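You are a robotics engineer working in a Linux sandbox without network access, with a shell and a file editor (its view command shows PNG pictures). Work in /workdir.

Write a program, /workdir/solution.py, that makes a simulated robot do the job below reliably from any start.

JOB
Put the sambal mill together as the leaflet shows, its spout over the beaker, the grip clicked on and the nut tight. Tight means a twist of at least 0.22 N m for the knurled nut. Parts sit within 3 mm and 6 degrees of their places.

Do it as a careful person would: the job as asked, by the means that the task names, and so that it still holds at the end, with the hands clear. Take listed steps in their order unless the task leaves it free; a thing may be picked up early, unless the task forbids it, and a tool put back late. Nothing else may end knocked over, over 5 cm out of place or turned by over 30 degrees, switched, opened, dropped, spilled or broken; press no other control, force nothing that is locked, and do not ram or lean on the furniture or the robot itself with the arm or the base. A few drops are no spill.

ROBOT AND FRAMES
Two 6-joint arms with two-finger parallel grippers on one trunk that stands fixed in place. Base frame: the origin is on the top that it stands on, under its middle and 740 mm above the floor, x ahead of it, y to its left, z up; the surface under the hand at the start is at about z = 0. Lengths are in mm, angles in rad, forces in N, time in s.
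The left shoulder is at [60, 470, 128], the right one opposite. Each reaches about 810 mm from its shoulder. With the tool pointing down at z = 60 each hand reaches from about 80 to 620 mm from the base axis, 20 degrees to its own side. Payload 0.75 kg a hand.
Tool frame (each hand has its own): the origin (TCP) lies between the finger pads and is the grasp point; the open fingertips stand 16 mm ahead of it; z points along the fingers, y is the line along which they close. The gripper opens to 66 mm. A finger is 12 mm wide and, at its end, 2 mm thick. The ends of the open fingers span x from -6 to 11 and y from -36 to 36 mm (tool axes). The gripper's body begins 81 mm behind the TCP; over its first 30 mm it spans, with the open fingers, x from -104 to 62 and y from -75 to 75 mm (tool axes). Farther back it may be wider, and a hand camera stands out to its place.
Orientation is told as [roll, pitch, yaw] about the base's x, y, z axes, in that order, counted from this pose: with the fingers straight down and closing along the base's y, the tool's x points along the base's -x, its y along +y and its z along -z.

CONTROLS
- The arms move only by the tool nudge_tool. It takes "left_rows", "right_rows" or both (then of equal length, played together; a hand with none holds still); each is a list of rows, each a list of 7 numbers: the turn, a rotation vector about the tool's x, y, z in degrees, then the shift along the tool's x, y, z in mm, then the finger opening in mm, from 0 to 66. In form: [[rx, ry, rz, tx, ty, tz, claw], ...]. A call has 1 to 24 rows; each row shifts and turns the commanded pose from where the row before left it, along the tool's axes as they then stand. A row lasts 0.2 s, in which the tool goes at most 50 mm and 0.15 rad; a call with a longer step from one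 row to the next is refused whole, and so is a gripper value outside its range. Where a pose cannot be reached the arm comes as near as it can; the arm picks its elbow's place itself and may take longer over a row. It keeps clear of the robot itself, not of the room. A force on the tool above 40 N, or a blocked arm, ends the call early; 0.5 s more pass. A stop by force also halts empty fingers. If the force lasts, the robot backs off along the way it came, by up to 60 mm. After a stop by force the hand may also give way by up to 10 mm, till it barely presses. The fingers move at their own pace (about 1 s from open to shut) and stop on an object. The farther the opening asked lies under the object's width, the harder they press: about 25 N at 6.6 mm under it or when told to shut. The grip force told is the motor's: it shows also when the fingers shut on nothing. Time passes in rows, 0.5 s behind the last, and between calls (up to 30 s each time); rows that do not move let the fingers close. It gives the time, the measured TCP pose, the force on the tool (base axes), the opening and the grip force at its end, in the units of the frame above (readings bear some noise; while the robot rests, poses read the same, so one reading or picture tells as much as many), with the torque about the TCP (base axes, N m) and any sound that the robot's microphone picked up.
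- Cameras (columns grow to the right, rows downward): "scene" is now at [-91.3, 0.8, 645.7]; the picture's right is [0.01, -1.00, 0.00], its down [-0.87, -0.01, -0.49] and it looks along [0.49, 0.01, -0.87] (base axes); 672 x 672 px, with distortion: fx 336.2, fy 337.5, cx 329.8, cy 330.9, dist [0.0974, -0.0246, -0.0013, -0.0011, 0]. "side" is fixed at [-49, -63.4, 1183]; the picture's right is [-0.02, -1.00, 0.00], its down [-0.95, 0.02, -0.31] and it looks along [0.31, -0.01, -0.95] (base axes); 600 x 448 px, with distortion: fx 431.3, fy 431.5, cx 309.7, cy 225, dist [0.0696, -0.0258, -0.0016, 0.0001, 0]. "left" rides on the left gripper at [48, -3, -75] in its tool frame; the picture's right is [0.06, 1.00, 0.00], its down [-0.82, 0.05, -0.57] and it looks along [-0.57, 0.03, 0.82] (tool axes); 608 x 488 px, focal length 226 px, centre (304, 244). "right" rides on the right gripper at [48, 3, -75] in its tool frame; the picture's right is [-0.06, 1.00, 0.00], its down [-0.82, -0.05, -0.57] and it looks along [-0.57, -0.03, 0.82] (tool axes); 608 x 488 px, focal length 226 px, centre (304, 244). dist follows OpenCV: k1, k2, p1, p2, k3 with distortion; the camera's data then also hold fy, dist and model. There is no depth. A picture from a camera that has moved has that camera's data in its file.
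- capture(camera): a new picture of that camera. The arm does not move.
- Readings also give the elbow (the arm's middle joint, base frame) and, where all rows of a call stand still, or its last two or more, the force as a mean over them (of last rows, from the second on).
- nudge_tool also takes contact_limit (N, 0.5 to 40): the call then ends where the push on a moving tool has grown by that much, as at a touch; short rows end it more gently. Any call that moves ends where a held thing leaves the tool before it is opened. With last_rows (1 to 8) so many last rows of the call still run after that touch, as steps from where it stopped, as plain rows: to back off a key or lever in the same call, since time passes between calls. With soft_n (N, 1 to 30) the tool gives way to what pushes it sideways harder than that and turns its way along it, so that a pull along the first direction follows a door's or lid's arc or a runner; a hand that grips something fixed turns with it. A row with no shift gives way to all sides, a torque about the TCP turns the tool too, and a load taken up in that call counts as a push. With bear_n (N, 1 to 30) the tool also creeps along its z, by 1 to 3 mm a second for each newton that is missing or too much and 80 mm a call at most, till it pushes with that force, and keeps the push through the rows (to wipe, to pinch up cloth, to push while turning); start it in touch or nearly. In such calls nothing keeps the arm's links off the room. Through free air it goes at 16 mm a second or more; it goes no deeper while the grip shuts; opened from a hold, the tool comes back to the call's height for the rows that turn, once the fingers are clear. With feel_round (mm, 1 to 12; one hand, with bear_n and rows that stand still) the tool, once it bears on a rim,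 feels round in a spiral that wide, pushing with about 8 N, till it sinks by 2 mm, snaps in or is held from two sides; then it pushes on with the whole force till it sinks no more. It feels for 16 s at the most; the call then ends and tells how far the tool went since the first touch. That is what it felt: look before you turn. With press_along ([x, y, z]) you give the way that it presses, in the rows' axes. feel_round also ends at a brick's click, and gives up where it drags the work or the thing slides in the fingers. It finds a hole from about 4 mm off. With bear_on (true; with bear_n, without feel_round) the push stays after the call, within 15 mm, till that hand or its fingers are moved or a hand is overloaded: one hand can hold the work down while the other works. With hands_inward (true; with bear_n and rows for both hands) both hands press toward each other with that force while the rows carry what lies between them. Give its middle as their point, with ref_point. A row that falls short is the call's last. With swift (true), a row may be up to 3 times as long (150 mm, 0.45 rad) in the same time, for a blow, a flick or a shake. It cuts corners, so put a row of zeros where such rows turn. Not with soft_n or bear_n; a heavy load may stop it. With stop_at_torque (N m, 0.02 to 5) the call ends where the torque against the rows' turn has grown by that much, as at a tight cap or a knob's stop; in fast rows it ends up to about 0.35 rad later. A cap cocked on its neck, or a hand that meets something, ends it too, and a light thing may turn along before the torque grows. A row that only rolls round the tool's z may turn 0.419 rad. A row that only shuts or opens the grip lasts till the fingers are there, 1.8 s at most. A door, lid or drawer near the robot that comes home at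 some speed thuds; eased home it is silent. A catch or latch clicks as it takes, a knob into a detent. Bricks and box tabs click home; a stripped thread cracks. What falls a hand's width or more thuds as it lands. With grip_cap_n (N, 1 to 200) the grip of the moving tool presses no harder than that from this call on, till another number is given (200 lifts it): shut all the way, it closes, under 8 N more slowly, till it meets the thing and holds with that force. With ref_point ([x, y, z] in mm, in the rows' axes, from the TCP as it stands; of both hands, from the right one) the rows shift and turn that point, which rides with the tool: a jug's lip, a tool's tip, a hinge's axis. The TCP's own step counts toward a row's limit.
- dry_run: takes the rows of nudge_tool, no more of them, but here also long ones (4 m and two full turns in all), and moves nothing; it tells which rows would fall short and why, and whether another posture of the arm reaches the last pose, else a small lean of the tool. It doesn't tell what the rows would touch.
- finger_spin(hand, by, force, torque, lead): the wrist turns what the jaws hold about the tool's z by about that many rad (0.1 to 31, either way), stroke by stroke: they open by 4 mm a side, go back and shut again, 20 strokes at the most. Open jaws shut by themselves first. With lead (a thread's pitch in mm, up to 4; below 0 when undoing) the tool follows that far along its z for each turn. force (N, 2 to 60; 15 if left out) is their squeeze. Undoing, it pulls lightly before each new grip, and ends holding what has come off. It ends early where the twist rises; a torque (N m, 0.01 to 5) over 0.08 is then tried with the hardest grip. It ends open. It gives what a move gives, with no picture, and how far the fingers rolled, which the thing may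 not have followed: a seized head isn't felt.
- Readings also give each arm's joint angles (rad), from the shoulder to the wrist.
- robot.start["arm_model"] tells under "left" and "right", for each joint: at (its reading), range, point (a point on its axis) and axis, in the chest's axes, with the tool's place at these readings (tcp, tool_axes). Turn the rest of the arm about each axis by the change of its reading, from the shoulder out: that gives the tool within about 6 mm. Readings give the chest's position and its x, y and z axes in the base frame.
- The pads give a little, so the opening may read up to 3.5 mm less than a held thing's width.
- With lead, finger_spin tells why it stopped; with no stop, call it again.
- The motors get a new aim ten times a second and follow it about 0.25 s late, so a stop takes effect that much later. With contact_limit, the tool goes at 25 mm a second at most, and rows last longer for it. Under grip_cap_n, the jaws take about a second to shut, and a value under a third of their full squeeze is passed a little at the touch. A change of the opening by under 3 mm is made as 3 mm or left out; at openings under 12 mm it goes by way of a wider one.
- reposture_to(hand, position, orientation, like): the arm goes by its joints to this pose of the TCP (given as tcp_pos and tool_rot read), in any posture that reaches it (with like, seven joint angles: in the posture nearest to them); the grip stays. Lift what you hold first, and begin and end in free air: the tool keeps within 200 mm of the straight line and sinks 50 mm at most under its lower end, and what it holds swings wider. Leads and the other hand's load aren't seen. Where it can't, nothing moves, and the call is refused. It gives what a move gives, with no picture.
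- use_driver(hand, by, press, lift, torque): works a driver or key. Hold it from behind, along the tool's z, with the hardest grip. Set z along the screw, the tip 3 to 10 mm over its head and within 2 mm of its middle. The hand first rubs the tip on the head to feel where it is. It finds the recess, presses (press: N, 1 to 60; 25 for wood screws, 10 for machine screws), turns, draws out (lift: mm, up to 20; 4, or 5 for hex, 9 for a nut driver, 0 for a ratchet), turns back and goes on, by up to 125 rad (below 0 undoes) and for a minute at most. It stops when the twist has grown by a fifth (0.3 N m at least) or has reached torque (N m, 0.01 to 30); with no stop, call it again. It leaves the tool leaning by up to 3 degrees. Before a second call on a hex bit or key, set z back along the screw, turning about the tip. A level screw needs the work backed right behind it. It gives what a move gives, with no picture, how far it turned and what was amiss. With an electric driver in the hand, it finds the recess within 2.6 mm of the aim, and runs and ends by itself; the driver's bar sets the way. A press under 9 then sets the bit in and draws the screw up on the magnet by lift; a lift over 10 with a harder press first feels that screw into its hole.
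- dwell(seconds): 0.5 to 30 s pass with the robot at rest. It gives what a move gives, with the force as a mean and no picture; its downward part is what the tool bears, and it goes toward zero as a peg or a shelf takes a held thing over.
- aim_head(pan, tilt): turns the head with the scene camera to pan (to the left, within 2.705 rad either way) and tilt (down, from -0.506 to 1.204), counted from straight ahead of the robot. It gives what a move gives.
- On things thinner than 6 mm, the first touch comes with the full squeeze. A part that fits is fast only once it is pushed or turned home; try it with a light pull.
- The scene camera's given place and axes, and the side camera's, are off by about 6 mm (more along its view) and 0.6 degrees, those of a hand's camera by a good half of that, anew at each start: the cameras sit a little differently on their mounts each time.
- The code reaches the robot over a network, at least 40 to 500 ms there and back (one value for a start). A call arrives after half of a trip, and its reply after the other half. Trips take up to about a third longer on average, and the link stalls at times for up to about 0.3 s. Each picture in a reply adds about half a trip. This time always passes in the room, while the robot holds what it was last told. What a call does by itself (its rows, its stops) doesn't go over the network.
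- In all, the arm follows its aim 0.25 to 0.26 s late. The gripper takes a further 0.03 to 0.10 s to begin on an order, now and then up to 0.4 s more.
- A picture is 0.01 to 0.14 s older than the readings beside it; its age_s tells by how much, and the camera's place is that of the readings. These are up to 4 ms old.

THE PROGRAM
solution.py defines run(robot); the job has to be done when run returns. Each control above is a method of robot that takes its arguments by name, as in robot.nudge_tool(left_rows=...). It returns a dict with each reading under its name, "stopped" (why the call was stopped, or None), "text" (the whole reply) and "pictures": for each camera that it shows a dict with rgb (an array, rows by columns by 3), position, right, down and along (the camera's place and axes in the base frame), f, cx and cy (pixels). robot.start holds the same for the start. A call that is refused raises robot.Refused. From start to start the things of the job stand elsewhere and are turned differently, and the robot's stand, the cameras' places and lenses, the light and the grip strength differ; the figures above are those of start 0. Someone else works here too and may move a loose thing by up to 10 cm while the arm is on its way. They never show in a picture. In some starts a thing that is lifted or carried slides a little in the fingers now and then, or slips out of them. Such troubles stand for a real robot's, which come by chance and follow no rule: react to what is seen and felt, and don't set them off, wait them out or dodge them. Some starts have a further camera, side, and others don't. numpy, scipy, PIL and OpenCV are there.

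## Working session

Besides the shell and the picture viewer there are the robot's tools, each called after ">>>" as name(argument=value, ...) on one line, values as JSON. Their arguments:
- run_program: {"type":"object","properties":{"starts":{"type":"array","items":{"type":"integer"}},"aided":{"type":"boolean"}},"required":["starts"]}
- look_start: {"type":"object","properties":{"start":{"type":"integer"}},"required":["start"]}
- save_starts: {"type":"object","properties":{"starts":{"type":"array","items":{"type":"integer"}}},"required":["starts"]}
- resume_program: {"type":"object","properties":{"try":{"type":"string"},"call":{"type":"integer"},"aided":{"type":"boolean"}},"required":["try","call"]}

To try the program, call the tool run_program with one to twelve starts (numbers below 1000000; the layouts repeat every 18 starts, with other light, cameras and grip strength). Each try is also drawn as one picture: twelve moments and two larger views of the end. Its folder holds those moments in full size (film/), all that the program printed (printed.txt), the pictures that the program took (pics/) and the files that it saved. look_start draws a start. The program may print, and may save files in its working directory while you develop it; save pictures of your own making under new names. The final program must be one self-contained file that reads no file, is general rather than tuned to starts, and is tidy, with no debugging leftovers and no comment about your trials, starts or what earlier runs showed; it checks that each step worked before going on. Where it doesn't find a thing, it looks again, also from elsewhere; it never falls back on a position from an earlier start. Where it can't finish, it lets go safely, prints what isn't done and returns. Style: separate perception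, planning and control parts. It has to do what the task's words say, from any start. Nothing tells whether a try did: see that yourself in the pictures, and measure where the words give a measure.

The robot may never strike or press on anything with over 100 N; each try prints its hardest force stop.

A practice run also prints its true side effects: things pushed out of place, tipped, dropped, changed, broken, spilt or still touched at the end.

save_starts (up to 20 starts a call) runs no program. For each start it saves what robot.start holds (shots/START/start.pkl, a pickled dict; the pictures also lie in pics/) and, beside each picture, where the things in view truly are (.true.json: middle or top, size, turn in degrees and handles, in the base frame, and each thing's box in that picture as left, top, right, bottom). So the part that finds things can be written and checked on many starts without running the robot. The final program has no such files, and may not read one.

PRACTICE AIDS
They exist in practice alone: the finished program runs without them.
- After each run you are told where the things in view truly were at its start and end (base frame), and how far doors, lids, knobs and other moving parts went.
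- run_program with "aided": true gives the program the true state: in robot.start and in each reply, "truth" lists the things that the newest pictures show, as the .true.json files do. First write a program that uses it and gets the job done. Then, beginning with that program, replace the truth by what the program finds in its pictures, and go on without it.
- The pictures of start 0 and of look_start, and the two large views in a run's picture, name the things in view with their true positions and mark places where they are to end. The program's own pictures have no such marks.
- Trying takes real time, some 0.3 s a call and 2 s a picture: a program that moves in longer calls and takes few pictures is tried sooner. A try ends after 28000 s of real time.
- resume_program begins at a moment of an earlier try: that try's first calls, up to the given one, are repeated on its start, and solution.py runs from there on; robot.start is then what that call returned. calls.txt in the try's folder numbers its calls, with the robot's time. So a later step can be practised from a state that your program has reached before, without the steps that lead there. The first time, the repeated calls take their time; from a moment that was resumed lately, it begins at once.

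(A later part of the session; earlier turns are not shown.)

```bash
cd /workdir/dev; cat src/a_head.py src/b_shapes.py
```

```text
"""Assembles the sambal mill with two arms, guided by the head camera and the hand cameras.

The file has four parts: geometry (frames and the shapes of the things), perception, planning and control.
Lengths are in mm; angles are in degrees unless a name says otherwise.
"""
from copy import copy
from typing import NamedTuple

import cv2
import numpy as np
from scipy import ndimage
from scipy.optimize import least_squares, linear_sum_assignment
from scipy.spatial import ConvexHull, cKDTree
from scipy.spatial.transform import Rotation

UP = np.array([0.0, 0.0, 1.0])


class Trouble(Exception):
    """A step did not work out."""


# ======================================================================================================
# Geometry
# ======================================================================================================

def turn(axis, degrees):
    """Rotation matrix about a named axis or a vector."""
    if isinstance(axis, str):
        axis = np.eye(3)['xyz'.index(axis)]
    return Rotation.from_rotvec(unit(axis) * np.radians(degrees)).as_matrix()


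def rotvec(matrix):
    return np.degrees(Rotation.from_matrix(matrix).as_rotvec())


def from_rotvec(degrees):
    return Rotation.from_rotvec(np.radians(degrees)).as_matrix()


def unit(vector):
    vector = np.asarray(vector, float)
    return vector / (np.linalg.norm(vector, axis=-1, keepdims=True) + 1e-12)


def frame(position=(0, 0, 0), axes=np.eye(3)):
    pose = np.eye(4)
    pose[:3, :3], pose[:3, 3] = axes, position
    return pose


def standing(x, y, z=0.0, yaw=0.0):
    return frame((x, y, z), turn('z', yaw))


def inverse(pose):
    return frame(-pose[:3, :3].T @ pose[:3, 3], pose[:3, :3].T)


def carry(pose, points):
    return np.asarray(points, float) @ pose[:3, :3].T + pose[:3, 3]


def shifted(pose, shift):
    return frame(pose[:3, 3] + shift, pose[:3, :3])


def stepped(pose, step):
    """The pose shifted by step[:3] and turned about its own origin by the rotation vector step[3:]."""
    return frame(pose[:3, 3] + step[:3], from_rotvec(step[3:]) @ pose[:3, :3])


def step_between(start, end):
    return np.concatenate([end[:3, 3] - start[:3, 3], rotvec(end[:3, :3] @ start[:3, :3].T)])


def yaw_of(pose):
    return np.degrees(np.arctan2(pose[1, 0] - pose[0, 1], pose[0, 0] + pose[1, 1]))


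def angle_between(a, b):
    return np.degrees(np.arccos(np.clip(unit(a) @ unit(b), -1, 1)))


def wrap(degrees, period=360.0):
    return (degrees + period / 2) % period - period / 2


def aligning(a, b):
    """The smallest rotation that takes direction a to direction b."""
    axis = np.cross(a, b)
    return turn(axis, angle_between(a, b)) if np.linalg.norm(axis) > 1e-9 else np.eye(3)


def regular(corners, flats, phase=0.0, centre=(0, 0)):
    """Regular polygon by its width across flats; the first flat faces the direction phase."""
    angles = np.radians(phase + (np.arange(corners) + 0.5) * 360 / corners)
    return np.c_[np.cos(angles), np.sin(angles)] * flats / 2 / np.cos(np.pi / corners) + centre


def rectangle(x0, x1, y0, y1):
    return np.array([(x0, y0), (x1, y0), (x1, y1), (x0, y1)], float)


class Outline:
    """A filled polygon with a quick test of whether points lie well inside it."""
    CELL = 0.25

    def __init__(self, corners, margin):
        corners = np.asarray(corners, float)
        self.low = corners.min(0) - 2
        size = np.ceil((corners.max(0) + 2 - self.low) / self.CELL).astype(int)
        grid = np.zeros((size[1], size[0]), np.uint8)
        cv2.fillPoly(grid, [np.round((corners - self.low) / self.CELL * 16).astype(np.int32)], 1, shift=4)
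        reach = int(round(abs(margin) / self.CELL))
        self.grid = (cv2.erode if margin > 0 else cv2.dilate)(grid, np.ones((2 * reach + 1,) * 2, np.uint8)) > 0

    def holds(self, a, b):
        column = np.clip((a - self.low[0]) / self.CELL + 0.5, 0, self.grid.shape[1] - 1).astype(np.intp)
        row = np.clip((b - self.low[1]) / self.CELL + 0.5, 0, self.grid.shape[0] - 1).astype(np.intp)
        return self.grid[row, column]


def circle(radius, step):
    angles = np.linspace(0, 2 * np.pi, int(np.ceil(2 * np.pi * radius / step)), endpoint=False)
    return radius * np.c_[np.cos(angles), np.sin(angles)]


def along_outline(corners, step):
    """Points on a closed polygon, no farther apart than step."""
    return np.vstack([np.linspace(a, b, int(np.ceil(np.linalg.norm(b - a) / step)), endpoint=False)
                      for a, b in zip(corners, np.roll(corners, -1, 0))])


class Edges(NamedTuple):
    """Points on edges, each with its tangent, the length that it stands for, its weight and whether the picture
    must be brighter on the tangent's left."""
    points: np.ndarray
    tangents: np.ndarray
    spans: np.ndarray
    weights: np.ndarray
    signed: np.ndarray
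    labels: np.ndarray  # DEV


def joined(edges):
    return Edges(*map(np.concatenate, zip(*edges)))


class Shape:
    """A rigid thing: the edges that show in pictures, the solids that hide them and points on its skin."""
    SKIN, GRAIN = 0.5, 6.0

    def __init__(self, spacing=1.5):
        self.spacing = spacing
        self.cloud, self.pieces = np.zeros((0, 3)), []
        self.fixed, self.cones, self.solids = [], [], []
        self.names = []  # DEV
        self.low = self.high = np.zeros(3)

    def _edge(self, points, tangents, signed=False, label=0):
        count = len(points)
        return Edges(points, tangents, np.full(count, self.spacing), np.ones(count), np.full(count, signed),
                     np.full(count, label))

    def _skin(self, loops):
        first = len(self.cloud)
        self.cloud = np.vstack([self.cloud, *loops])
        self.pieces.append((first, len(self.cloud)))
        self.low, self.high = self.cloud.min(0) - 1, self.cloud.max(0) + 1

    def ring(self, radius, z, centre=(0, 0), arc=(0, 360), bright=0):
        """A circular edge; bright tells whether, seen from above, it is brighter inside (1) or outside (-1)."""
        count = max(12, int(np.radians(arc[1] - arc[0]) * radius / self.spacing))
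        angles = np.radians(arc[0] + (np.arange(count) + 0.5) / count * (arc[1] - arc[0]))
        cos, sin = np.cos(angles), np.sin(angles)
        points = np.c_[centre[0] + radius * cos, centre[1] + radius * sin, np.full(count, z)]
        self.fixed.append(self._edge(points, np.c_[-sin, cos, np.zeros(count)] * (bright or 1), bool(bright), len(self.names)))
        self.names.append(('ring', radius, z, tuple(centre)))  # DEV
        return self

    def line(self, start, end):
        self.fixed.append(self._straight(np.array(start, float), np.array(end, float), len(self.names)))
        self.names.append(('line', tuple(start), tuple(end)))  # DEV
        return self

    def _straight(self, start, end, label=0):
        count = max(2, int(np.linalg.norm(end - start) / self.spacing))
        share = (np.arange(count)[:, None] + 0.5) / count
        return self._edge(start + share * (end - start), np.tile(unit(end - start), (count, 1)), False, label)

    def loop(self, corners, z):
        for a, b in zip(corners, np.roll(corners, -1, 0)):
            self.line((*a, z), (*b, z))
        return self

    def posts(self, corners, z0, z1):
        for corner in corners:
            self.line((*corner, z0), (*corner, z1))
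        return self

    def flank(self, r0, z0, r1, z1, centre=(0, 0)):
        """The two outline edges of a cylinder or cone, which move with the viewpoint."""
        self.cones.append((r0, z0, r1, z1, centre, len(self.names)))
        self.names.append(('flank', r0, z0, r1, z1, tuple(centre)))  # DEV
        return self

    def lathe(self, profile, centre=(0, 0)):
        profile = np.array(profile, float)
        self._skin([np.c_[circle(r, self.GRAIN) + centre, np.full(len(circle(r, self.GRAIN)), z)]
                    for r, z in along_outline(profile, self.GRAIN)])
        profile[profile[:, 0] == 0, 0] = -1.5
        outline = Outline(profile, self.SKIN)
        self.solids.append((True, lambda p: outline.holds(np.hypot(p[..., 0] - centre[0], p[..., 1] - centre[1]),
                                                          p[..., 2])))
        return self

    def prism(self, corners, z0, z1, solid=True):
        """Adds an upright prism or, with solid false, cuts it out of what has been added so far."""
        skin = self.SKIN if solid else -self.SKIN
        outline = Outline(corners, skin)
        if solid:
            rim = along_outline(corners, self.GRAIN)
            self._skin([np.c_[rim, np.full(len(rim), z)]
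                        for z in np.linspace(z0, z1, int(np.ceil((z1 - z0) / self.GRAIN)) + 1)])
        self.solids.append((solid, lambda p: outline.holds(p[..., 0], p[..., 1])
                            & (p[..., 2] > z0 + skin) & (p[..., 2] < z1 - skin)))
        return self

    def holds(self, points):
        inside = np.zeros(points.shape[:-1], bool)
        for solid, test in self.solids:
            inside = inside | test(points) if solid else inside & ~test(points)
        return inside

    def hides(self, points, eye):
        """Which points (in the shape's frame) it hides from the eye."""
        hidden = np.zeros(len(points), bool)
        if not self.solids:
            return hidden
        rays = eye - points
        length = np.linalg.norm(rays, axis=1)
        rays = rays / length[:, None] + 1e-9
        a, b = (self.low - points) / rays, (self.high - points) / rays
        enter = np.maximum(np.minimum(a, b).max(1), 0)
        leave = np.minimum(np.maximum(a, b).min(1), length)
        hit = np.flatnonzero(leave > enter)
        if len(hit):
            depth = enter[hit, None] + np.arange(0, (leave - enter)[hit].max() + 1, 1.0)
            depth = np.minimum(depth, leave[hit, None])
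            hidden[hit] = self.holds(points[hit, None] + depth[..., None] * rays[hit, None]).any(1)
        return hidden

    def edges(self, eye):
        """All edges as seen from the eye (in the shape's frame)."""
        edges = list(self.fixed)
        for r0, z0, r1, z1, centre, label in self.cones:
            away = eye[:2] - centre
            cosine = (r0 + (r1 - r0) / (z1 - z0) * (eye[2] - z0)) / (np.hypot(*away) + 1e-9)
            for side in (-1, 1) if abs(cosine) < 0.98 else ():
                angle = np.arctan2(away[1], away[0]) + side * np.arccos(cosine)
                out = np.array([np.cos(angle), np.sin(angle)])
                edges.append(self._straight(np.r_[centre + r0 * out, z0], np.r_[centre + r1 * out, z1], label))
        return joined(edges)


class Group:
    """Shapes that stand fixed to each other, each as (shape, pose, weight of its edges)."""

    def __init__(self, members):
        self.members = members

    def hides(self, points, eye):
        hidden = np.zeros(len(points), bool)
        for shape, pose, _ in self.members:
            back = inverse(pose)
            hidden[~hidden] = shape.hides(carry(back, points[~hidden]), carry(back, eye))
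        return hidden

    def edges(self, eye):
        edges = [(shape.edges(carry(inverse(pose), eye)), pose, weight) for shape, pose, weight in self.members if weight]
        return joined([own._replace(points=carry(pose, own.points), tangents=own.tangents @ pose[:3, :3].T,
                                    weights=own.weights * weight) for own, pose, weight in edges])


# The shapes of the things. Each stands on z = 0 with its axis at the origin. The base's x runs from the beaker's
# ring to the spindle, the pan's spout points along its -x and the crank's arm along its +x.

PLATE_TOP, FLANGE_TOP, BOSS_TOP, SPINDLE_TOP, SPINDLE_RADIUS = 10.0, 70.0, 86.2, 216.0, 4.75
RING_X, CRANK_LENGTH, PIN_TOP = -92.1, 85.0, 35.0


def tube(spacing, inner, outer, z0, z1):
    shape = Shape(spacing).lathe([(inner, z0), (outer, z0), (outer, z1), (inner, z1)])
    return shape.ring(outer, z0).ring(outer, z1).ring(inner, z1).flank(outer, z0, outer, z1)


def base_shape():
    plate, boss = rectangle(-129.2, 54.4, -69.4, 69.4), regular(4, 20)
    shape = Shape(1.5).prism(plate, 0, PLATE_TOP).loop(plate, PLATE_TOP).loop(plate, 0)
    for bolt in rectangle(-114.7, 40, -54.9, 54.9):
        shape.ring(6.45, 16, bolt)
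    shape.ring(27.4, 14.6, (RING_X, 0))
    shape.lathe([(0, 0), (33.7, 0), (33.7, PLATE_TOP), (21.1, 24), (21.1, 64), (34, 64), (34, FLANGE_TOP),
                 (0, FLANGE_TOP)])
    shape.ring(21.1, 24).flank(21.1, 24, 21.1, 64).ring(33.8, 64).ring(33.8, FLANGE_TOP)
    shape.prism(boss, FLANGE_TOP - 1, BOSS_TOP).loop(boss, FLANGE_TOP).loop(boss, BOSS_TOP)
    return shape.posts(boss, FLANGE_TOP, BOSS_TOP)


def spindle_shape():
    r = SPINDLE_RADIUS
    shape = Shape(1.0).lathe([(0, BOSS_TOP - 2), (r, BOSS_TOP - 2), (r, SPINDLE_TOP), (0, SPINDLE_TOP)])
    return shape.flank(r, BOSS_TOP, r, SPINDLE_TOP - 1).ring(4.2, SPINDLE_TOP)


def beaker_shape():
    shape = Shape(1.5).lathe([(0, 0), (25, 0), (28, 45), (26, 45), (23, 2), (0, 2)])
    return shape.ring(28, 45).ring(26, 45).ring(25, 0).ring(23, 2).flank(25, 0, 28, 45)


def pan_shape():
    hole = regular(4, 21.2)
    shape = Shape(1.5).lathe([(0, 0), (55, 0), (55, 28), (52, 28), (52, 4), (0, 4)]).prism(hole, -1, 4, False)
    shape.prism(rectangle(-80, -50, -13.8, 13.8), 0, 28).prism(rectangle(-81, -45, -11, 11), 4, 29, False)
    for radius, z in ((55, 28), (52, 28), (55, 0), (52, 4)):
        shape.ring(radius, z, arc=(-166, 166))
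    for side in (-1, 1):
        for y, z in ((13.8, 28), (11, 28), (13.8, 0), (11, 4)):
            shape.line((-52, side * y, z), (-80, side * y, z))
        shape.line((-80, side * 13.8, 0), (-80, side * 13.8, 28))
    return shape.line((-80, -11, 4), (-80, 11, 4)).loop(hole, 4).flank(55, 0, 55, 28)


def stone_shape():
    hole = regular(4, 21.0)
    shape = Shape(1.2).lathe([(0, 0), (29, 0), (29, 22), (0, 22)]).prism(hole, -1, 23, False)
    return shape.loop(hole, 22).ring(29, 22).ring(29, 0).flank(29, 0, 29, 22)


def runner_shape():
    hexagon = regular(6, 18, 30)
    shape = tube(1.2, 19, 29, 0, 21).lathe([(5.5, 0), (12.5, 0), (12.5, 66), (5.5, 66)])
    shape.prism(hexagon, 65, 79).loop(hexagon, 79).loop(regular(6, 15.9, 30), 80).posts(hexagon, 66, 79)
    return shape.flank(12.5, 21, 12.5, 66).ring(12.5, 66).ring(5.5, 80)


def hopper_shape():
    shape = Shape(1.5).lathe([(30, 0), (33, 0), (33, 6), (28, 11), (51, 35.4), (51, 46), (48, 46), (48, 36),
                              (23.6, 9.5), (23.6, 6), (30, 6)])
    shape.ring(51, 46).ring(48, 46).ring(51, 35.4).ring(48, 36).ring(23.6, 9.5).ring(33, 0).ring(33, 6)
    return shape.flank(51, 35.4, 51, 46).flank(28, 11, 51, 35.4).flank(33, 0, 33, 6)


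def crank_shape():
    end = (CRANK_LENGTH, 0)
    shape = Shape(1.0).lathe([(5.3, 0), (17, 0), (17, 14), (15, 14), (15, 17), (5.3, 17)])
    shape.prism(rectangle(12, CRANK_LENGTH, -8, 8), 0, 10.2)
    shape.lathe([(0, 0), (11, 0), (11, 10.2), (4, 10.2), (4, PIN_TOP), (0, PIN_TOP)], end)
    shape.ring(17, 0).ring(17, 14).ring(15, 17).ring(5.3, 17).flank(17, 0, 17, 14)
    shape.ring(11, 0, end).ring(11, 10.2, end, (-135, 135)).flank(11, 0, 11, 10.2, end)
    for y, z in ((-8, 0), (8, 0), (-8, 10.2), (8, 10.2)):
        shape.line((16, y, z), (CRANK_LENGTH - 8, y, z))
    return shape.flank(4, 10.2, 4, PIN_TOP - 1, end).ring(4, PIN_TOP - 1, end).ring(4, 10.2, end)


def spring_shape():
    shape = Shape(0.6).lathe([(6.1, 0), (9.2, 0), (9.2, 17), (6.1, 17)]).flank(9.2, 1, 9.2, 16)
    return shape.ring(9.2, 16.8).ring(8.3, 16.8, bright=1).ring(6.4, 16.8).ring(6.1, 1.3)


def nut_shape():
    return tube(0.8, 5.2, 16.8, 4, 15).lathe([(5.2, 0), (10, 0), (10, 5), (5.2, 5)])


def grip_shape():
    profile = [(11.5, 0), (11.5, 25), (14.8, 30), (14.8, 42), (10, 48)]
    shape = Shape(1.0).lathe([(0, 0)] + profile + [(0, 48)])
    for (r0, z0), (r1, z1) in zip(profile, profile[1:]):
        shape.flank(r0, z0, r1, z1)
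    return shape.ring(11.5, 0).ring(14.8, 30).ring(14.8, 42).ring(10, 48)


def leaflet_shape():
    shape = Shape(4.0).prism(rectangle(0, 2, -210, 210), 0, 300)
    for y in (-150, -90, -30, 30, 90, 150):
        shape.prism(rectangle(0, 2, y - 30, y + 30), 0, 300)
    for z in (0, 97, 186, 275, 300):
        shape.line((-1, -205, z), (-1, 205, z))
    for y, z0, z1 in ((-210, 0, 300), (-122, 97, 275), (-41, 8, 275), (41, 97, 275), (122, 8, 275), (210, 0, 300)):
        shape.line((-1, y, z0), (-1, y, z1))
    return shape


def robot_body():
    """The mast and the feet of the arms as (shape, pose)."""
    mast = Shape().lathe([(0, 0), (49, 0), (49, 46), (0, 46)]).prism(regular(4, 62), 46, 110)
    foot = Shape().lathe([(0, 0), (108, 0), (108, 20), (0, 20)]).lathe([(0, 20), (66, 20), (62, 150), (0, 150)])
    foot.prism(rectangle(-215, 0, -60, 60), 0, 80)
    return [(mast, standing(0, 0)), (Shape().prism(regular(4, 38), 0, 450), frame((-10, 0, 105), turn('y', -19))),
            (foot, standing(60, 470)), (foot, standing(60, -470))]


ROBOT_BODY = robot_body()
SHAPES = {'base': base_shape(), 'spindle': spindle_shape(), 'leaflet': leaflet_shape(),
          'beaker': beaker_shape(), 'pan': pan_shape(), 'stone': stone_shape(),
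          'spacer': tube(0.6, 5.8, 9, 0, 10).ring(5.8, 0), 'runner': runner_shape(), 'hopper': hopper_shape(),
          'crank': crank_shape(), 'spring': spring_shape(), 'nut': nut_shape(), 'grip': grip_shape()}
ROUND = ('beaker', 'spacer', 'hopper', 'spring', 'nut', 'grip')
```

```bash
cd /workdir/dev; cat src/e_world.py src/f_kin.py src/g_clear.py src/h_grasps.py
```

```text
# ======================================================================================================
# Perception: what is where
# ======================================================================================================

class World:
    """What is known of the things: loose parts in the robot's frame, fitted ones in the frame of the mill's base."""

    def __init__(self):
        self.calibration = Calibration(standing(0, 0))
        self.furniture, self.clutter = list(ROBOT_BODY), np.zeros((0, 3))
        self.fitted, self.loose, self.merits, self.missed = {}, {}, {}, []

    @property
    def base(self):
        return self.calibration.base

    def standing_fast(self, *but):
        """(shape, pose) of the furniture and of the mill as far as it is built."""
        return self.furniture + [(SHAPES[name], self.base @ pose) for name, pose in self.fitted.items()
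                                 if name not in but]

    def lying_loose(self, *but):
        return [(SHAPES[name], pose) for name, pose in self.loose.items() if name not in but]

    def things(self, *but):
        return self.standing_fast(*but) + self.lying_loose(*but)

    def mill(self, **weights):
        """The mill as one shape. Fitted parts have some play, so their edges count little unless asked for."""
        weights = {'base': 1.0, 'spindle': 2.0, **weights}
        return Group([(SHAPES[name], pose, weights.get(name, 0.3)) for name, pose in self.fitted.items()])

    def find_mill(self, view):
        """Finds the bare base and the leaflet in a picture of the whole table; tells whether the base is there."""
        fit = find_base(view)
        if fit is not None:
            self.calibration = Calibration(fit.pose)
            self.fitted = {'base': np.eye(4), 'spindle': np.eye(4)}
            leaflet = find_leaflet(view, fit.pose)
            self.furniture = ROBOT_BODY + ([] if leaflet is None else [(SHAPES['leaflet'], leaflet)])
        return fit is not None

    def sight_mill(self, view, pose, doubt, reach, others=(), **weights):
        """Fits the mill within reach of a pose: first its body, then with the spindle, which is thin enough to be
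        mistaken by its own width."""
        others, body = [*ROBOT_BODY[:2], *self.lying_loose(), *others], self.mill(**{**weights, 'spindle': 0.0})
        far = reach > 20
        fit = seek_shape(view, body, spun(pose, (-5, 0, 5) if far else (0,)), doubt, reach, others, 6 if far else 2)
        fit = fit_shape(view, body, fit.pose, doubt, others, (1.3, 1.0, 0.9), pose)
        fit = probe_shape(view, self.mill(**weights), fit.pose, 9 * fit.covariance, doubt, others, pose)
        say('mill', fit.score, fit.length, 'tip', carry(fit.pose, UP * SPINDLE_TOP) - carry(pose, UP * SPINDLE_TOP), step_between(pose, fit.pose)[3:])
        show(view, 'mill', fit.pose, others, self.fitted)
        return fit if fit.score > 0.4 and fit.length > 120 else None

    def survey(self, view, names, from_afar):
        """Brings the places of the named parts up to date from a picture. From afar, a part is not believed to be
        where a close look has failed to find it."""
        search, found = Search(view, self.standing_fast() + self.lying_loose(*names)), []
        for name in names:
            if name in self.loose:
                if search.shown(name, self.loose[name]) < 0.6:
                    continue
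                found.append(search.recheck(name, self.loose[name]))
                if found[-1][0] > max(0.75 * self.merits.get(name, 0.0), 0.35):
                    continue
            found += search.sightings(name)
        found = [(merit, name, pose) for merit, name, pose in found if not (from_afar and any(
            name == other and np.linalg.norm(pose[:2, 3] - spot) < 15 for other, spot in self.missed))]
        for name, (merit, pose) in share_out(found).items():
            say('  seen', name, merit, pose[:3, 3], level=2)
            self.loose[name], self.merits[name] = pose, merit

    def sight_loose(self, view, name, reach):
        """Fits a loose part within reach of its known place and notes the fit."""
        start, others = self.loose[name], self.things(name)
        doubt = (8, 8, 2.5, 0.6, 0.6, 6)
        fit = seek_resting(view, name, start, reach, others, doubt) if reach > 10 else \
            seek_shape(view, SHAPES[name], [start], doubt, reach, others, keep=2)
        fit = probe_shape(view, SHAPES[name], fit.pose, np.diag(np.square((1, 1, 1, 0.2, 0.2, 4))), doubt, others,
                          tries=100, keep=2)
        spin = rotvec(fit.pose[:3, :3] @ start[:3, :3].T)[2]
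        period = 0 if name in ROUND and name != 'grip' else {'stone': 90, 'runner': 60}.get(name, 360)
        pose = frame(fit.pose[:3, 3], turn('z', wrap(spin, period) if period else 0) @ start[:3, :3])
        say('part', name, fit.score, fit.length, step_between(start, pose), np.sqrt(np.diag(fit.covariance))[:3])
        show(view, name, fit.pose, others)
        if fit.score < 0.45:
            self.missed.append((name, self.loose.pop(name)[:2, 3]))
            raise Trouble(f'the {name} is not where it was')
        self.loose[name] = pose

    def sight_turn(self, view, name, base, span, others=()):
        """Notes how a fitted part is turned about the spindle, within that span of how it was."""
        others = [(SHAPES[other], base @ pose) for other, pose in self.fitted.items() if other != name] + list(others)
        place = self.fitted[name]
        fit = seek_shape(view, SHAPES[name], spun(base @ place, np.arange(-span, span + 1, 3)),
                         (0.7, 0.7, 1.5, 0.7, 0.7, 3), 0, others, keep=4)
        yaw = yaw_of(inverse(base) @ fit.pose)
        say('turn', name, fit.score, fit.length, wrap(yaw - yaw_of(place)))
        show(view, name, fit.pose, others)
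        if fit.score > 0.4 and fit.length > 60:
            self.fitted[name] = standing(*place[:3, 3], yaw)

    def sight_fitted(self, view, name, base, place):
        """Fits a part near its place on the mill, or stuck above it; the fit's pose is in the base's frame."""
        others = [(SHAPES[other], base @ pose) for other, pose in self.fitted.items() if other != name]
        fits = [probe_shape(view, SHAPES[name], shifted(base @ place, UP * lift), np.diag(np.square((1, 1, 2, 1, 1, 4))),
                            (1.2, 1.2, 3, 2, 2, 5), others, tries=80, keep=2) for lift in (0, 6, 12)]
        fit = max(fits, key=lambda entry: entry.score + 0.04 * (entry is fits[0]))
        say('fitted', name, [entry.score for entry in fits], fit.length, step_between(base @ place, fit.pose), np.sqrt(np.diag(fit.covariance)))
        show(view, name, fit.pose, others)
        fit.pose = inverse(base) @ (without_spin(fit.pose, base @ place) if name in ROUND else fit.pose)
        return fit


# ======================================================================================================
# Planning: the arms' kinematics
# ======================================================================================================

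SHOULDERS = {'left': np.array([60.0, 470.0, 128.0]), 'right': np.array([60.0, -470.0, 128.0])}
JOINT_LOW = np.array([-170.0, -100.0, 6.0, -170.0, 10.0, -171.0])
JOINT_HIGH = np.array([170.0, 66.0, 172.0, 170.0, 122.0, 171.0])
UPPER_ARM, FOREARM, HAND = np.array([60.0, 0.0, 300.0]), 300.0, 200.0
TOOL_DOWN = np.diag([-1.0, 1.0, -1.0])


def about_z_then_y(first, second):
    a, b = np.radians(first), np.radians(second)
    ca, sa, cb, sb = np.cos(a), np.sin(a), np.cos(b), np.sin(b)
    return np.array([[ca * cb, -sa, ca * sb], [sa * cb, ca, sa * sb], [-sb, 0.0, cb]])


def arm_points(side, joints):
    """Elbow, wrist and tool pose at these joint angles."""
    elbow = SHOULDERS[side] + about_z_then_y(joints[0], joints[1]) @ UPPER_ARM
    forearm = about_z_then_y(joints[0], joints[1] + joints[2])
    wrist = elbow + FOREARM * forearm[:, 2]
    axes = forearm @ about_z_then_y(joints[3], joints[4]) @ about_z_then_y(joints[5], 0.0)
    return elbow, wrist, frame(wrist + HAND * axes[:, 2], axes)


def tool_pose(side, joints):
    return arm_points(side, joints)[2]


def joints_for(side, pose):
    """Joint angles for a tool pose, elbow up; a pose out of reach gives the stretched arm."""
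    wrist = pose[:3, 3] - HAND * pose[:3, 2] - SHOULDERS[side]
    upper, crook = np.linalg.norm(UPPER_ARM), np.arctan2(UPPER_ARM[0], UPPER_ARM[2])
    bend = np.arccos(np.clip((wrist @ wrist - upper ** 2 - FOREARM ** 2) / (2 * upper * FOREARM), -1, 1))
    lean = np.arctan2(np.hypot(wrist[0], wrist[1]), wrist[2]) \
        - np.arctan2(FOREARM * np.sin(bend), upper + FOREARM * np.cos(bend))
    heading = np.arctan2(wrist[1], wrist[0])
    hand = about_z_then_y(np.degrees(heading), np.degrees(lean + bend)).T @ pose[:3, :3]
    return np.degrees([heading, lean - crook, bend + crook, np.arctan2(hand[1, 2], hand[0, 2]),
                       np.arccos(np.clip(hand[2, 2], -1, 1)), np.arctan2(hand[2, 1], -hand[2, 0])])


def joint_room(joints):
    """Degrees to the nearest joint limit or to the stretched elbow; below zero the pose is not to be had."""
    return min((joints - JOINT_LOW).min(), (JOINT_HIGH - joints).min(), joints[2] - 30.0)


def hand_axes(azimuth, lean, camera_up=False):
    """Fingers that lean from straight down toward the azimuth and close level, across that direction."""
    return about_z_then_y(azimuth, -lean) @ about_z_then_y(180.0 * camera_up, 0.0) @ TOOL_DOWN
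# ======================================================================================================
# Planning: keeping clear of things
# ======================================================================================================

# Boxes (x0, x1, y0, y1, z0, z1) round the gripper's rail, motor, wrist and what is mounted on it.
HAND_BOXES = [(-20, 20, -75, 75, -98, -81), (-24, 24, -26, 26, -160, -98), (-25, 25, -35, 35, -222, -160),
              (-104, -58, -22, 22, -128, -106), (-60, -20, -22, 22, -135, -112), (44, 62, -10, 10, -94, -74),
              (20, 50, -10, 10, -98, -84)]
FAR_ENOUGH, FOREARM_RADIUS = 40.0, 42.0


def box_corners(x0, x1, y0, y1, z0, z1):
    return np.array([(x, y, z) for x in (x0, x1) for y in (y0, y1) for z in (z0, z1)], float)


class Bulk:
    """The room that the hand takes up at an opening, with the corners of a load, as convex pieces."""

    def __init__(self, opening, load=None):
        wedge = np.vstack([box_corners(-2.5, 8, 0, 2, 17, 17), box_corners(-18, 16.4, 0, 22, -27, -27)])
        fingers = [(piece + (0, opening / 2, 0)) * (1, sign, 1)
                   for piece in (wedge, box_corners(-27, 20, 5, 42, -81, -25)) for sign in (-1, 1)]
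        pieces = fingers + [box_corners(*box) for box in HAND_BOXES] + ([] if load is None else [load])
        self.corners, self.body = np.vstack(pieces), np.vstack(pieces[2:])
        self.low, self.high = self.corners.min(0) - FAR_ENOUGH, self.corners.max(0) + FAR_ENOUGH
        self.planes = np.concatenate([np.resize(np.unique(ConvexHull(piece).equations.round(4), axis=0), (6, 4))
                                      for piece in pieces]).astype(np.float32)

    def gap_to(self, points):
        """The least distance to points given in the hand's frame."""
        points = points[((points > self.low) & (points < self.high)).all(1)].astype(np.float32)
        beyond = self.planes[:, :3] @ points.T + self.planes[:, 3:]
        return float(beyond.reshape(len(self.planes) // 6, 6, -1).max(1).min(initial=FAR_ENOUGH))


def load_corners(name, pose):
    """The corners of a box round a part at this pose."""
    return carry(pose, box_corners(*np.c_[SHAPES[name].low, SHAPES[name].high].ravel()))


class Obstacles:
    """Points on everything that an arm must not touch."""

    def __init__(self, things, clutter=np.zeros((0, 3))):
        self.points = np.vstack([carry(pose, shape.cloud) for shape, pose in things] + [clutter])
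        self.tree, self.tall = cKDTree(self.points), self.points[self.points[:, 2] > 100][::3]

    def gap(self, side, joints, bulk, tips_too=True):
        """The least distance of hand and forearm from the points and from the table."""
        elbow, wrist, pose = arm_points(side, joints)
        near = self.points[self.tree.query_ball_point(carry(pose, (-15, 0, -70)), 190.0, return_sorted=False)]
        along = np.clip((self.tall - elbow) @ (wrist - elbow) / FOREARM ** 2, 0, 1)
        forearm = np.linalg.norm(self.tall - elbow - along[:, None] * (wrist - elbow), axis=1).min(initial=200.0)
        table = carry(pose, bulk.corners if tips_too else bulk.body)[:, 2].min()
        return min(bulk.gap_to(carry(inverse(pose), near)), forearm - FOREARM_RADIUS, table)


def joint_line(side, start, end, step, swing=7.5):
    """Joint angles from start (left out) to end, so close that the tool goes at most step mm and swing degrees."""
    poses = [tool_pose(side, start + share * (end - start)) for share in np.linspace(0, 1, 9)]
    moves = np.array([step_between(a, b) for a, b in zip(poses, poses[1:])])
    count = max(np.linalg.norm(moves[:, :3], axis=1).max() * 8 / step, np.abs(end - start).max() / 10,
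                np.linalg.norm(moves[:, 3:], axis=1).max() * 8 / swing, 1)
    return list(np.linspace(start, end, int(np.ceil(count)) + 1)[1:])


def find_route(side, start, end, bulk, obstacles, margin=25.0):
    """Joint angles to pass on the way to end that keep the margin, save near the two ends."""
    ends = [(tool_pose(side, joints), obstacles.gap(side, joints, bulk) - 2) for joints in (start, end)]

    def free(a, b):
        for joints in joint_line(side, a, b, 15.0, 5.0):
            pose = tool_pose(side, joints)
            need = min(margin, *(gap + 0.15 * np.linalg.norm(pose[:3, 3] - at[:3, 3]) for at, gap in ends))
            if obstacles.gap(side, joints, bulk) < need:
                return False
        return True

    def moved(pose, shift):
        return joints_for(side, shifted(pose, shift))

    chance = np.random.default_rng(0)
    if free(start, end):
        return [end]
    for count in range(160):
        spread = min(count * 3.0, 90.0)
        first, last = (moved(pose, chance.normal(0, spread, 3) * (1, 1, 0) + UP * chance.uniform(0, 330 - min(
            pose[2, 3], 270))) for pose, _ in ends)
        middle = moved(tool_pose(side, (start + end) / 2), chance.normal(0, spread, 3) + UP * chance.uniform(20, 160))
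        for stops in ([middle], [first], [last], [first, last]):
            route = [start, *stops, end]
            if min(map(joint_room, stops)) > 0 and all(map(free, route, route[1:])):
                return route[1:]
    raise Trouble('there is no free way for the arm')
# ======================================================================================================
# Planning: how to hold and move each part
# ======================================================================================================

class Grasp(NamedTuple):
    """Width between the pads, opening on the way, fingertip height on the part, the hand's leans (best first),
    the radius of the wall that is pinched (0: across the middle) and the bearings that the part allows."""
    width: float
    opening: float
    height: float
    leans: tuple
    wall: float = 0.0
    bearings: tuple = tuple(range(0, 360, 15))

    def let_go(self, width):
        return min(self.opening, max(width, self.width) + 14.0)


GRASPS = {'beaker': Grasp(52.5, 66, 18, (28, 10, 45)),
          'pan': Grasp(3, 22, 9, (20, 30, 10, 40), 53.5, tuple(range(0, 360, 15))),
          'stone': Grasp(58, 66, 13, (41,)), 'spacer': Grasp(18, 36, 2.5, (43,)),
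          'runner': Grasp(25, 46, 36, (28, 38)), 'hopper': Grasp(3, 20, 37, (20, 30, 40), 49.5),
          'crank': Grasp(34, 52, 3, (28, 38), 0, (-30, -15, 0, 15, 30, 150, 165, 180, 195, 210)),
          'spring': Grasp(17, 38, 4, (28, 38)), 'nut': Grasp(33.6, 52, 3, (28, 38)),
          'grip': Grasp(29.6, 66, 35, (50, 60, 70, 80), 0, (180,))}
ROUGH_STYLES = [(0, False), (20, False), (35, False), (50, False), (20, True), (35, True), (45, True)]
HOVER = 90.0


def hand_at(spot, bearing, lean, camera_up=True):
    """The hand's pose with the lowest corners of its fingertips on either side of the spot."""
    axes = hand_axes(bearing, lean, camera_up)
    corner = 2.75 + (-5.25 if camera_up else 5.25) * min(lean / 20, 1)
    return frame(spot - axes @ (corner, 0, 17), axes)


def holds_for(name, rough=False):
    """(penalty, the hand's pose in the part's frame); rough holds only serve to move it on the table."""
    grasp = GRASPS[name]
    if name == 'grip' and rough:
        return [(penalty, inverse(LYING) @ hand_at((x, 0, 4), bearing + back, lean, camera_up))
                for penalty, x, bearing in ((0.0, -11, 0), (1.5, 0, 90)) for back in (0, 180)
                for lean, camera_up in ROUGH_STYLES]
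    if name == 'grip':
        return [(0.3 * rank, frame(UP * grasp.height, hand_axes(180, lean, True)) @ frame((-2.75, 0, -10)))
                for rank, lean in enumerate(grasp.leans)]
    styles = ROUGH_STYLES if rough else [(lean, True) for lean in grasp.leans]
    holds = []
    for rank, (lean, camera_up) in enumerate(styles):
        for bearing in grasp.bearings:
            for wall in {grasp.wall, -grasp.wall}:
                spot = turn('z', bearing) @ (0, wall, grasp.height)
                if name != 'pan' or spot[0] > -0.6 * grasp.wall:
                    holds.append((0.3 * rank * (not rough), hand_at(spot, bearing, lean, camera_up)))
    return holds


class Move(NamedTuple):
    """An arm takes a part with this hold and brings it to the goal pose: its final one, or one on the table."""
    cost: float
    side: str
    hold: np.ndarray
    goal: np.ndarray
    final: bool = True


class Access:
    """Rates how well an arm can go straight down to a hand pose from a given height above it."""

    def __init__(self, obstacles, opening, rise, least_gap):
        self.obstacles, self.bulk, self.least_gap, self.known = obstacles, Bulk(opening), least_gap, {}
        self.lifts = np.linspace(0, rise, 2 + int(rise / 45))

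    def rate(self, side, pose):
        """(cost, joint angles at the top), or None."""
        key = side, (pose[:3] * (20, 20, 20, 0.5)).round().astype(int).tobytes()
            self.known[key] = self._rate(side, pose)

    def _rate(self, side, pose):
        way = [joints_for(side, shifted(pose, UP * lift)) for lift in self.lifts]
        room, gap = min(map(joint_room, way)), FAR_ENOUGH
        if room < 0 or np.abs(np.diff(way, axis=0)).max() > 30:
            return None
        for joints in way:
            gap = min(gap, self.obstacles.gap(side, joints, self.bulk, tips_too=False))
            if gap < self.least_gap:
                return None
        return 2.5 * np.exp(-room / 12) + 0.7 * max(self.least_gap, 2) * np.exp(-(gap - self.least_gap) / 5), way[-1]


def best_move(start, goals, holds, taking, placing):
    """The cheapest move from the start pose to one of the (penalty, goal pose), or None."""
    moves = []
    for side in SHOULDERS:
        for penalty, hold in holds:
            if joint_room(joints_for(side, start @ hold)) < 0:
                continue
            ends = [(extra, goal, placing.rate(side, goal @ hold)) for extra, goal in goals]
            ends = [end for end in ends if end[2]]
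            begin = taking.rate(side, start @ hold) if ends else None
            moves += [Move(penalty + extra + begin[0] + cost + np.abs(joints - begin[1]).max() / 300, side, hold, goal)
                      for extra, goal, (cost, joints) in (ends if begin else ())]
    return min(moves, key=lambda move: move.cost, default=None)


def free_spots(name, obstacles, near):
    """Places on the table with room for the part, the nearest first."""
    radius = np.abs(carry(at_rest(name), SHAPES[name].cloud)[:, :2]).max()
    low = cKDTree(obstacles.points[obstacles.points[:, 2] < 120, :2])
    spots = np.array([(x, y) for x in range(60, 481, 35) for y in range(-315, 316, 35)], float)
    spots = spots[low.query(spots)[0] > radius + 22]
    return spots[np.argsort(np.linalg.norm(spots - near, axis=1))]


def plan_move(name, start, goals, rise, obstacles):
    """The move that brings a part to one of its goals or, where that is awkward, to a handier place on the table."""
    holds = holds_for(name)
    taking = Access(obstacles, GRASPS[name].opening, HOVER, 5.0)
    placing = Access(obstacles, GRASPS[name].let_go(0), rise, 1.0)
    direct = best_move(start, goals, holds, taking, placing)
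    if direct and direct.cost < 6:
        return direct
    holds = [entry for entry in holds
             if any(placing.rate(side, goal @ entry[1]) for side in SHOULDERS for _, goal in goals)]
    moves = [direct._replace(cost=direct.cost - 2)] if direct else []
    any_yaw = len(goals) > 12 and name != 'grip'
    for spot in free_spots(name, obstacles, (start[:2, 3] + goals[0][1][:2, 3]) / 2)[:60:2]:
        places = spun(standing(*spot) @ at_rest(name), range(0, 360, 30))
        onward = [best_move(place, goals, holds, taking, placing) for place in places[:1 if any_yaw else None]]
        onward = [(move.cost, place) for move, place in zip(onward * len(places), places) if move]
        relay = best_move(start, onward, holds_for(name, rough=True), taking, taking) if onward else None
        if relay:
            moves.append(relay._replace(final=False))
            if relay.cost < 3 or len(moves) > 4:
                break
    if not moves:
        raise Trouble(f'neither arm can get at the {name}')
    return min(moves, key=lambda move: move.cost)


def resting_place(side, load, obstacles, near):
    """A pose on the table in which an arm can put down its load."""
    access = Access(obstacles, GRASPS[load.name].opening, HOVER, 5.0)
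    for spot in free_spots(load.name, obstacles, near):
        places = [standing(*spot, 0, yaw) @ at_rest(load.name) for yaw in range(0, 360, 20)]
        rated = [(access.rate(side, place @ inverse(load.pose)), place) for place in places]
        rated = [(rating[0], place) for rating, place in rated if rating and rating[0] < 2]
        if rated:
            return min(rated, key=lambda entry: entry[0])[1]
    raise Trouble(f'there is no place to put the {load.name} down')


def viewpoints(side, target, mount, obstacles, distance, height):
    """Joint angles from which the hand's camera looks down at the target, with the fingertips at least that high."""
    found, bulk = [], Bulk(66.0)
    for lean, camera_up in ((0, False), (15, False), (10, True), (30, True), (45, True)):
        for bearing in range(0, 360, 20):
            axes = hand_axes(bearing, lean, camera_up)
            sight = axes @ mount[:3, :3] @ unit((0, -0.25, 1))
            pose = frame(target - distance * sight - axes @ mount[:3, 3], axes)
            pose[2, 3] = max(pose[2, 3], height + 17)
            joints = joints_for(side, pose)
            if joint_room(joints) > 8 and obstacles.gap(side, joints, bulk) > 35:
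                found.append(joints)
    return found


def lookout(side, hand, radius, obstacles):
    """A pose above a grasp, drawn back so far that the fingers do not hide a part of that radius."""
    back = -unit(hand[:3, 0] * (1, 1, 0))
    for share in (1.0, 0.6, 0.3):
        pose = shifted(hand, UP * HOVER + back * share * (radius + 30))
        joints = joints_for(side, pose)
        if joint_room(joints) > 0 and obstacles.gap(side, joints, Bulk(66.0)) > 20:
            return pose
    return shifted(hand, UP * HOVER)


def side_looks(side, view, mount, hand, load, spot):
    """Two level shifts of the hand, small and well apart, at which its camera sees the spot past the load."""
    view, choices = copy(view), []
    rim = spot + np.c_[circle(8, 6), np.zeros(len(circle(8, 6)))]
    for angle in range(0, 360, 20):
        for distance in range(14, 70, 5):
            pose = shifted(hand, turn('z', angle) @ (distance, 0, 0))
            view.pose, back = pose @ mount, inverse(pose @ load.pose)
            hidden = SHAPES[load.name].hides(carry(back, rim), carry(back, view.eye)) | ~view.shows(view.project(rim))
            if not hidden.any():
                choices.append((joint_room(joints_for(side, pose)), pose[:3, 3] - hand[:3, 3]))
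                break
    enough = min(12.0, max([room for room, _ in choices], default=0.0) - 8)
    choices = [shift for room, shift in choices if room > max(enough, 0.0)]
    if not choices:
        raise Trouble(f'the {load.name} hides its place from the camera')
    near = min(choices, key=np.linalg.norm)
    return max(choices, key=lambda shift: np.linalg.norm(shift - near) - 0.9 * np.linalg.norm(shift)), near


class Stroke(NamedTuple):
    """An arm turns the nut clockwise, with the hand at this lean, through these bearings."""
    side: str
    lean: float
    bearings: np.ndarray

    def poses(self, nut):
        """The hand's poses for a nut whose underside has its middle at that point."""
        return [hand_at(nut + UP * 2.0, bearing, self.lean, False) for bearing in self.bearings]


def plan_stroke(tip, obstacles):
    """The handiest stroke for a nut that starts at the spindle's tip: wide, and with the hand nearly upright."""
    strokes, bulk, bearings = [], Bulk(GRASPS['nut'].opening), np.arange(540, -180, -7.5)
    for side in SHOULDERS:
        for lean in range(0, 50, 8):
            high, low = ([joints_for(side, pose) for pose in Stroke(side, lean, bearings).poses(tip + UP * lift)]
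                         for lift in (10, -25))
            run = []
            for bearing, a, b, before in zip(bearings, high, low, high[:1] + high):
                fine = min(joint_room(a), joint_room(b)) > 5 and np.abs(a - before).max() < 12
                run = run + [bearing] if fine and obstacles.gap(side, b, bulk) > 0 else []
                if 8 < len(run) < 25:
                    strokes.append(Stroke(side, lean, np.array(run)))
    if not strokes:
        raise Trouble('neither arm can turn the nut')
    return max(strokes, key=lambda stroke: 7.5 * len(stroke.bearings) - 2.5 * stroke.lean)
```

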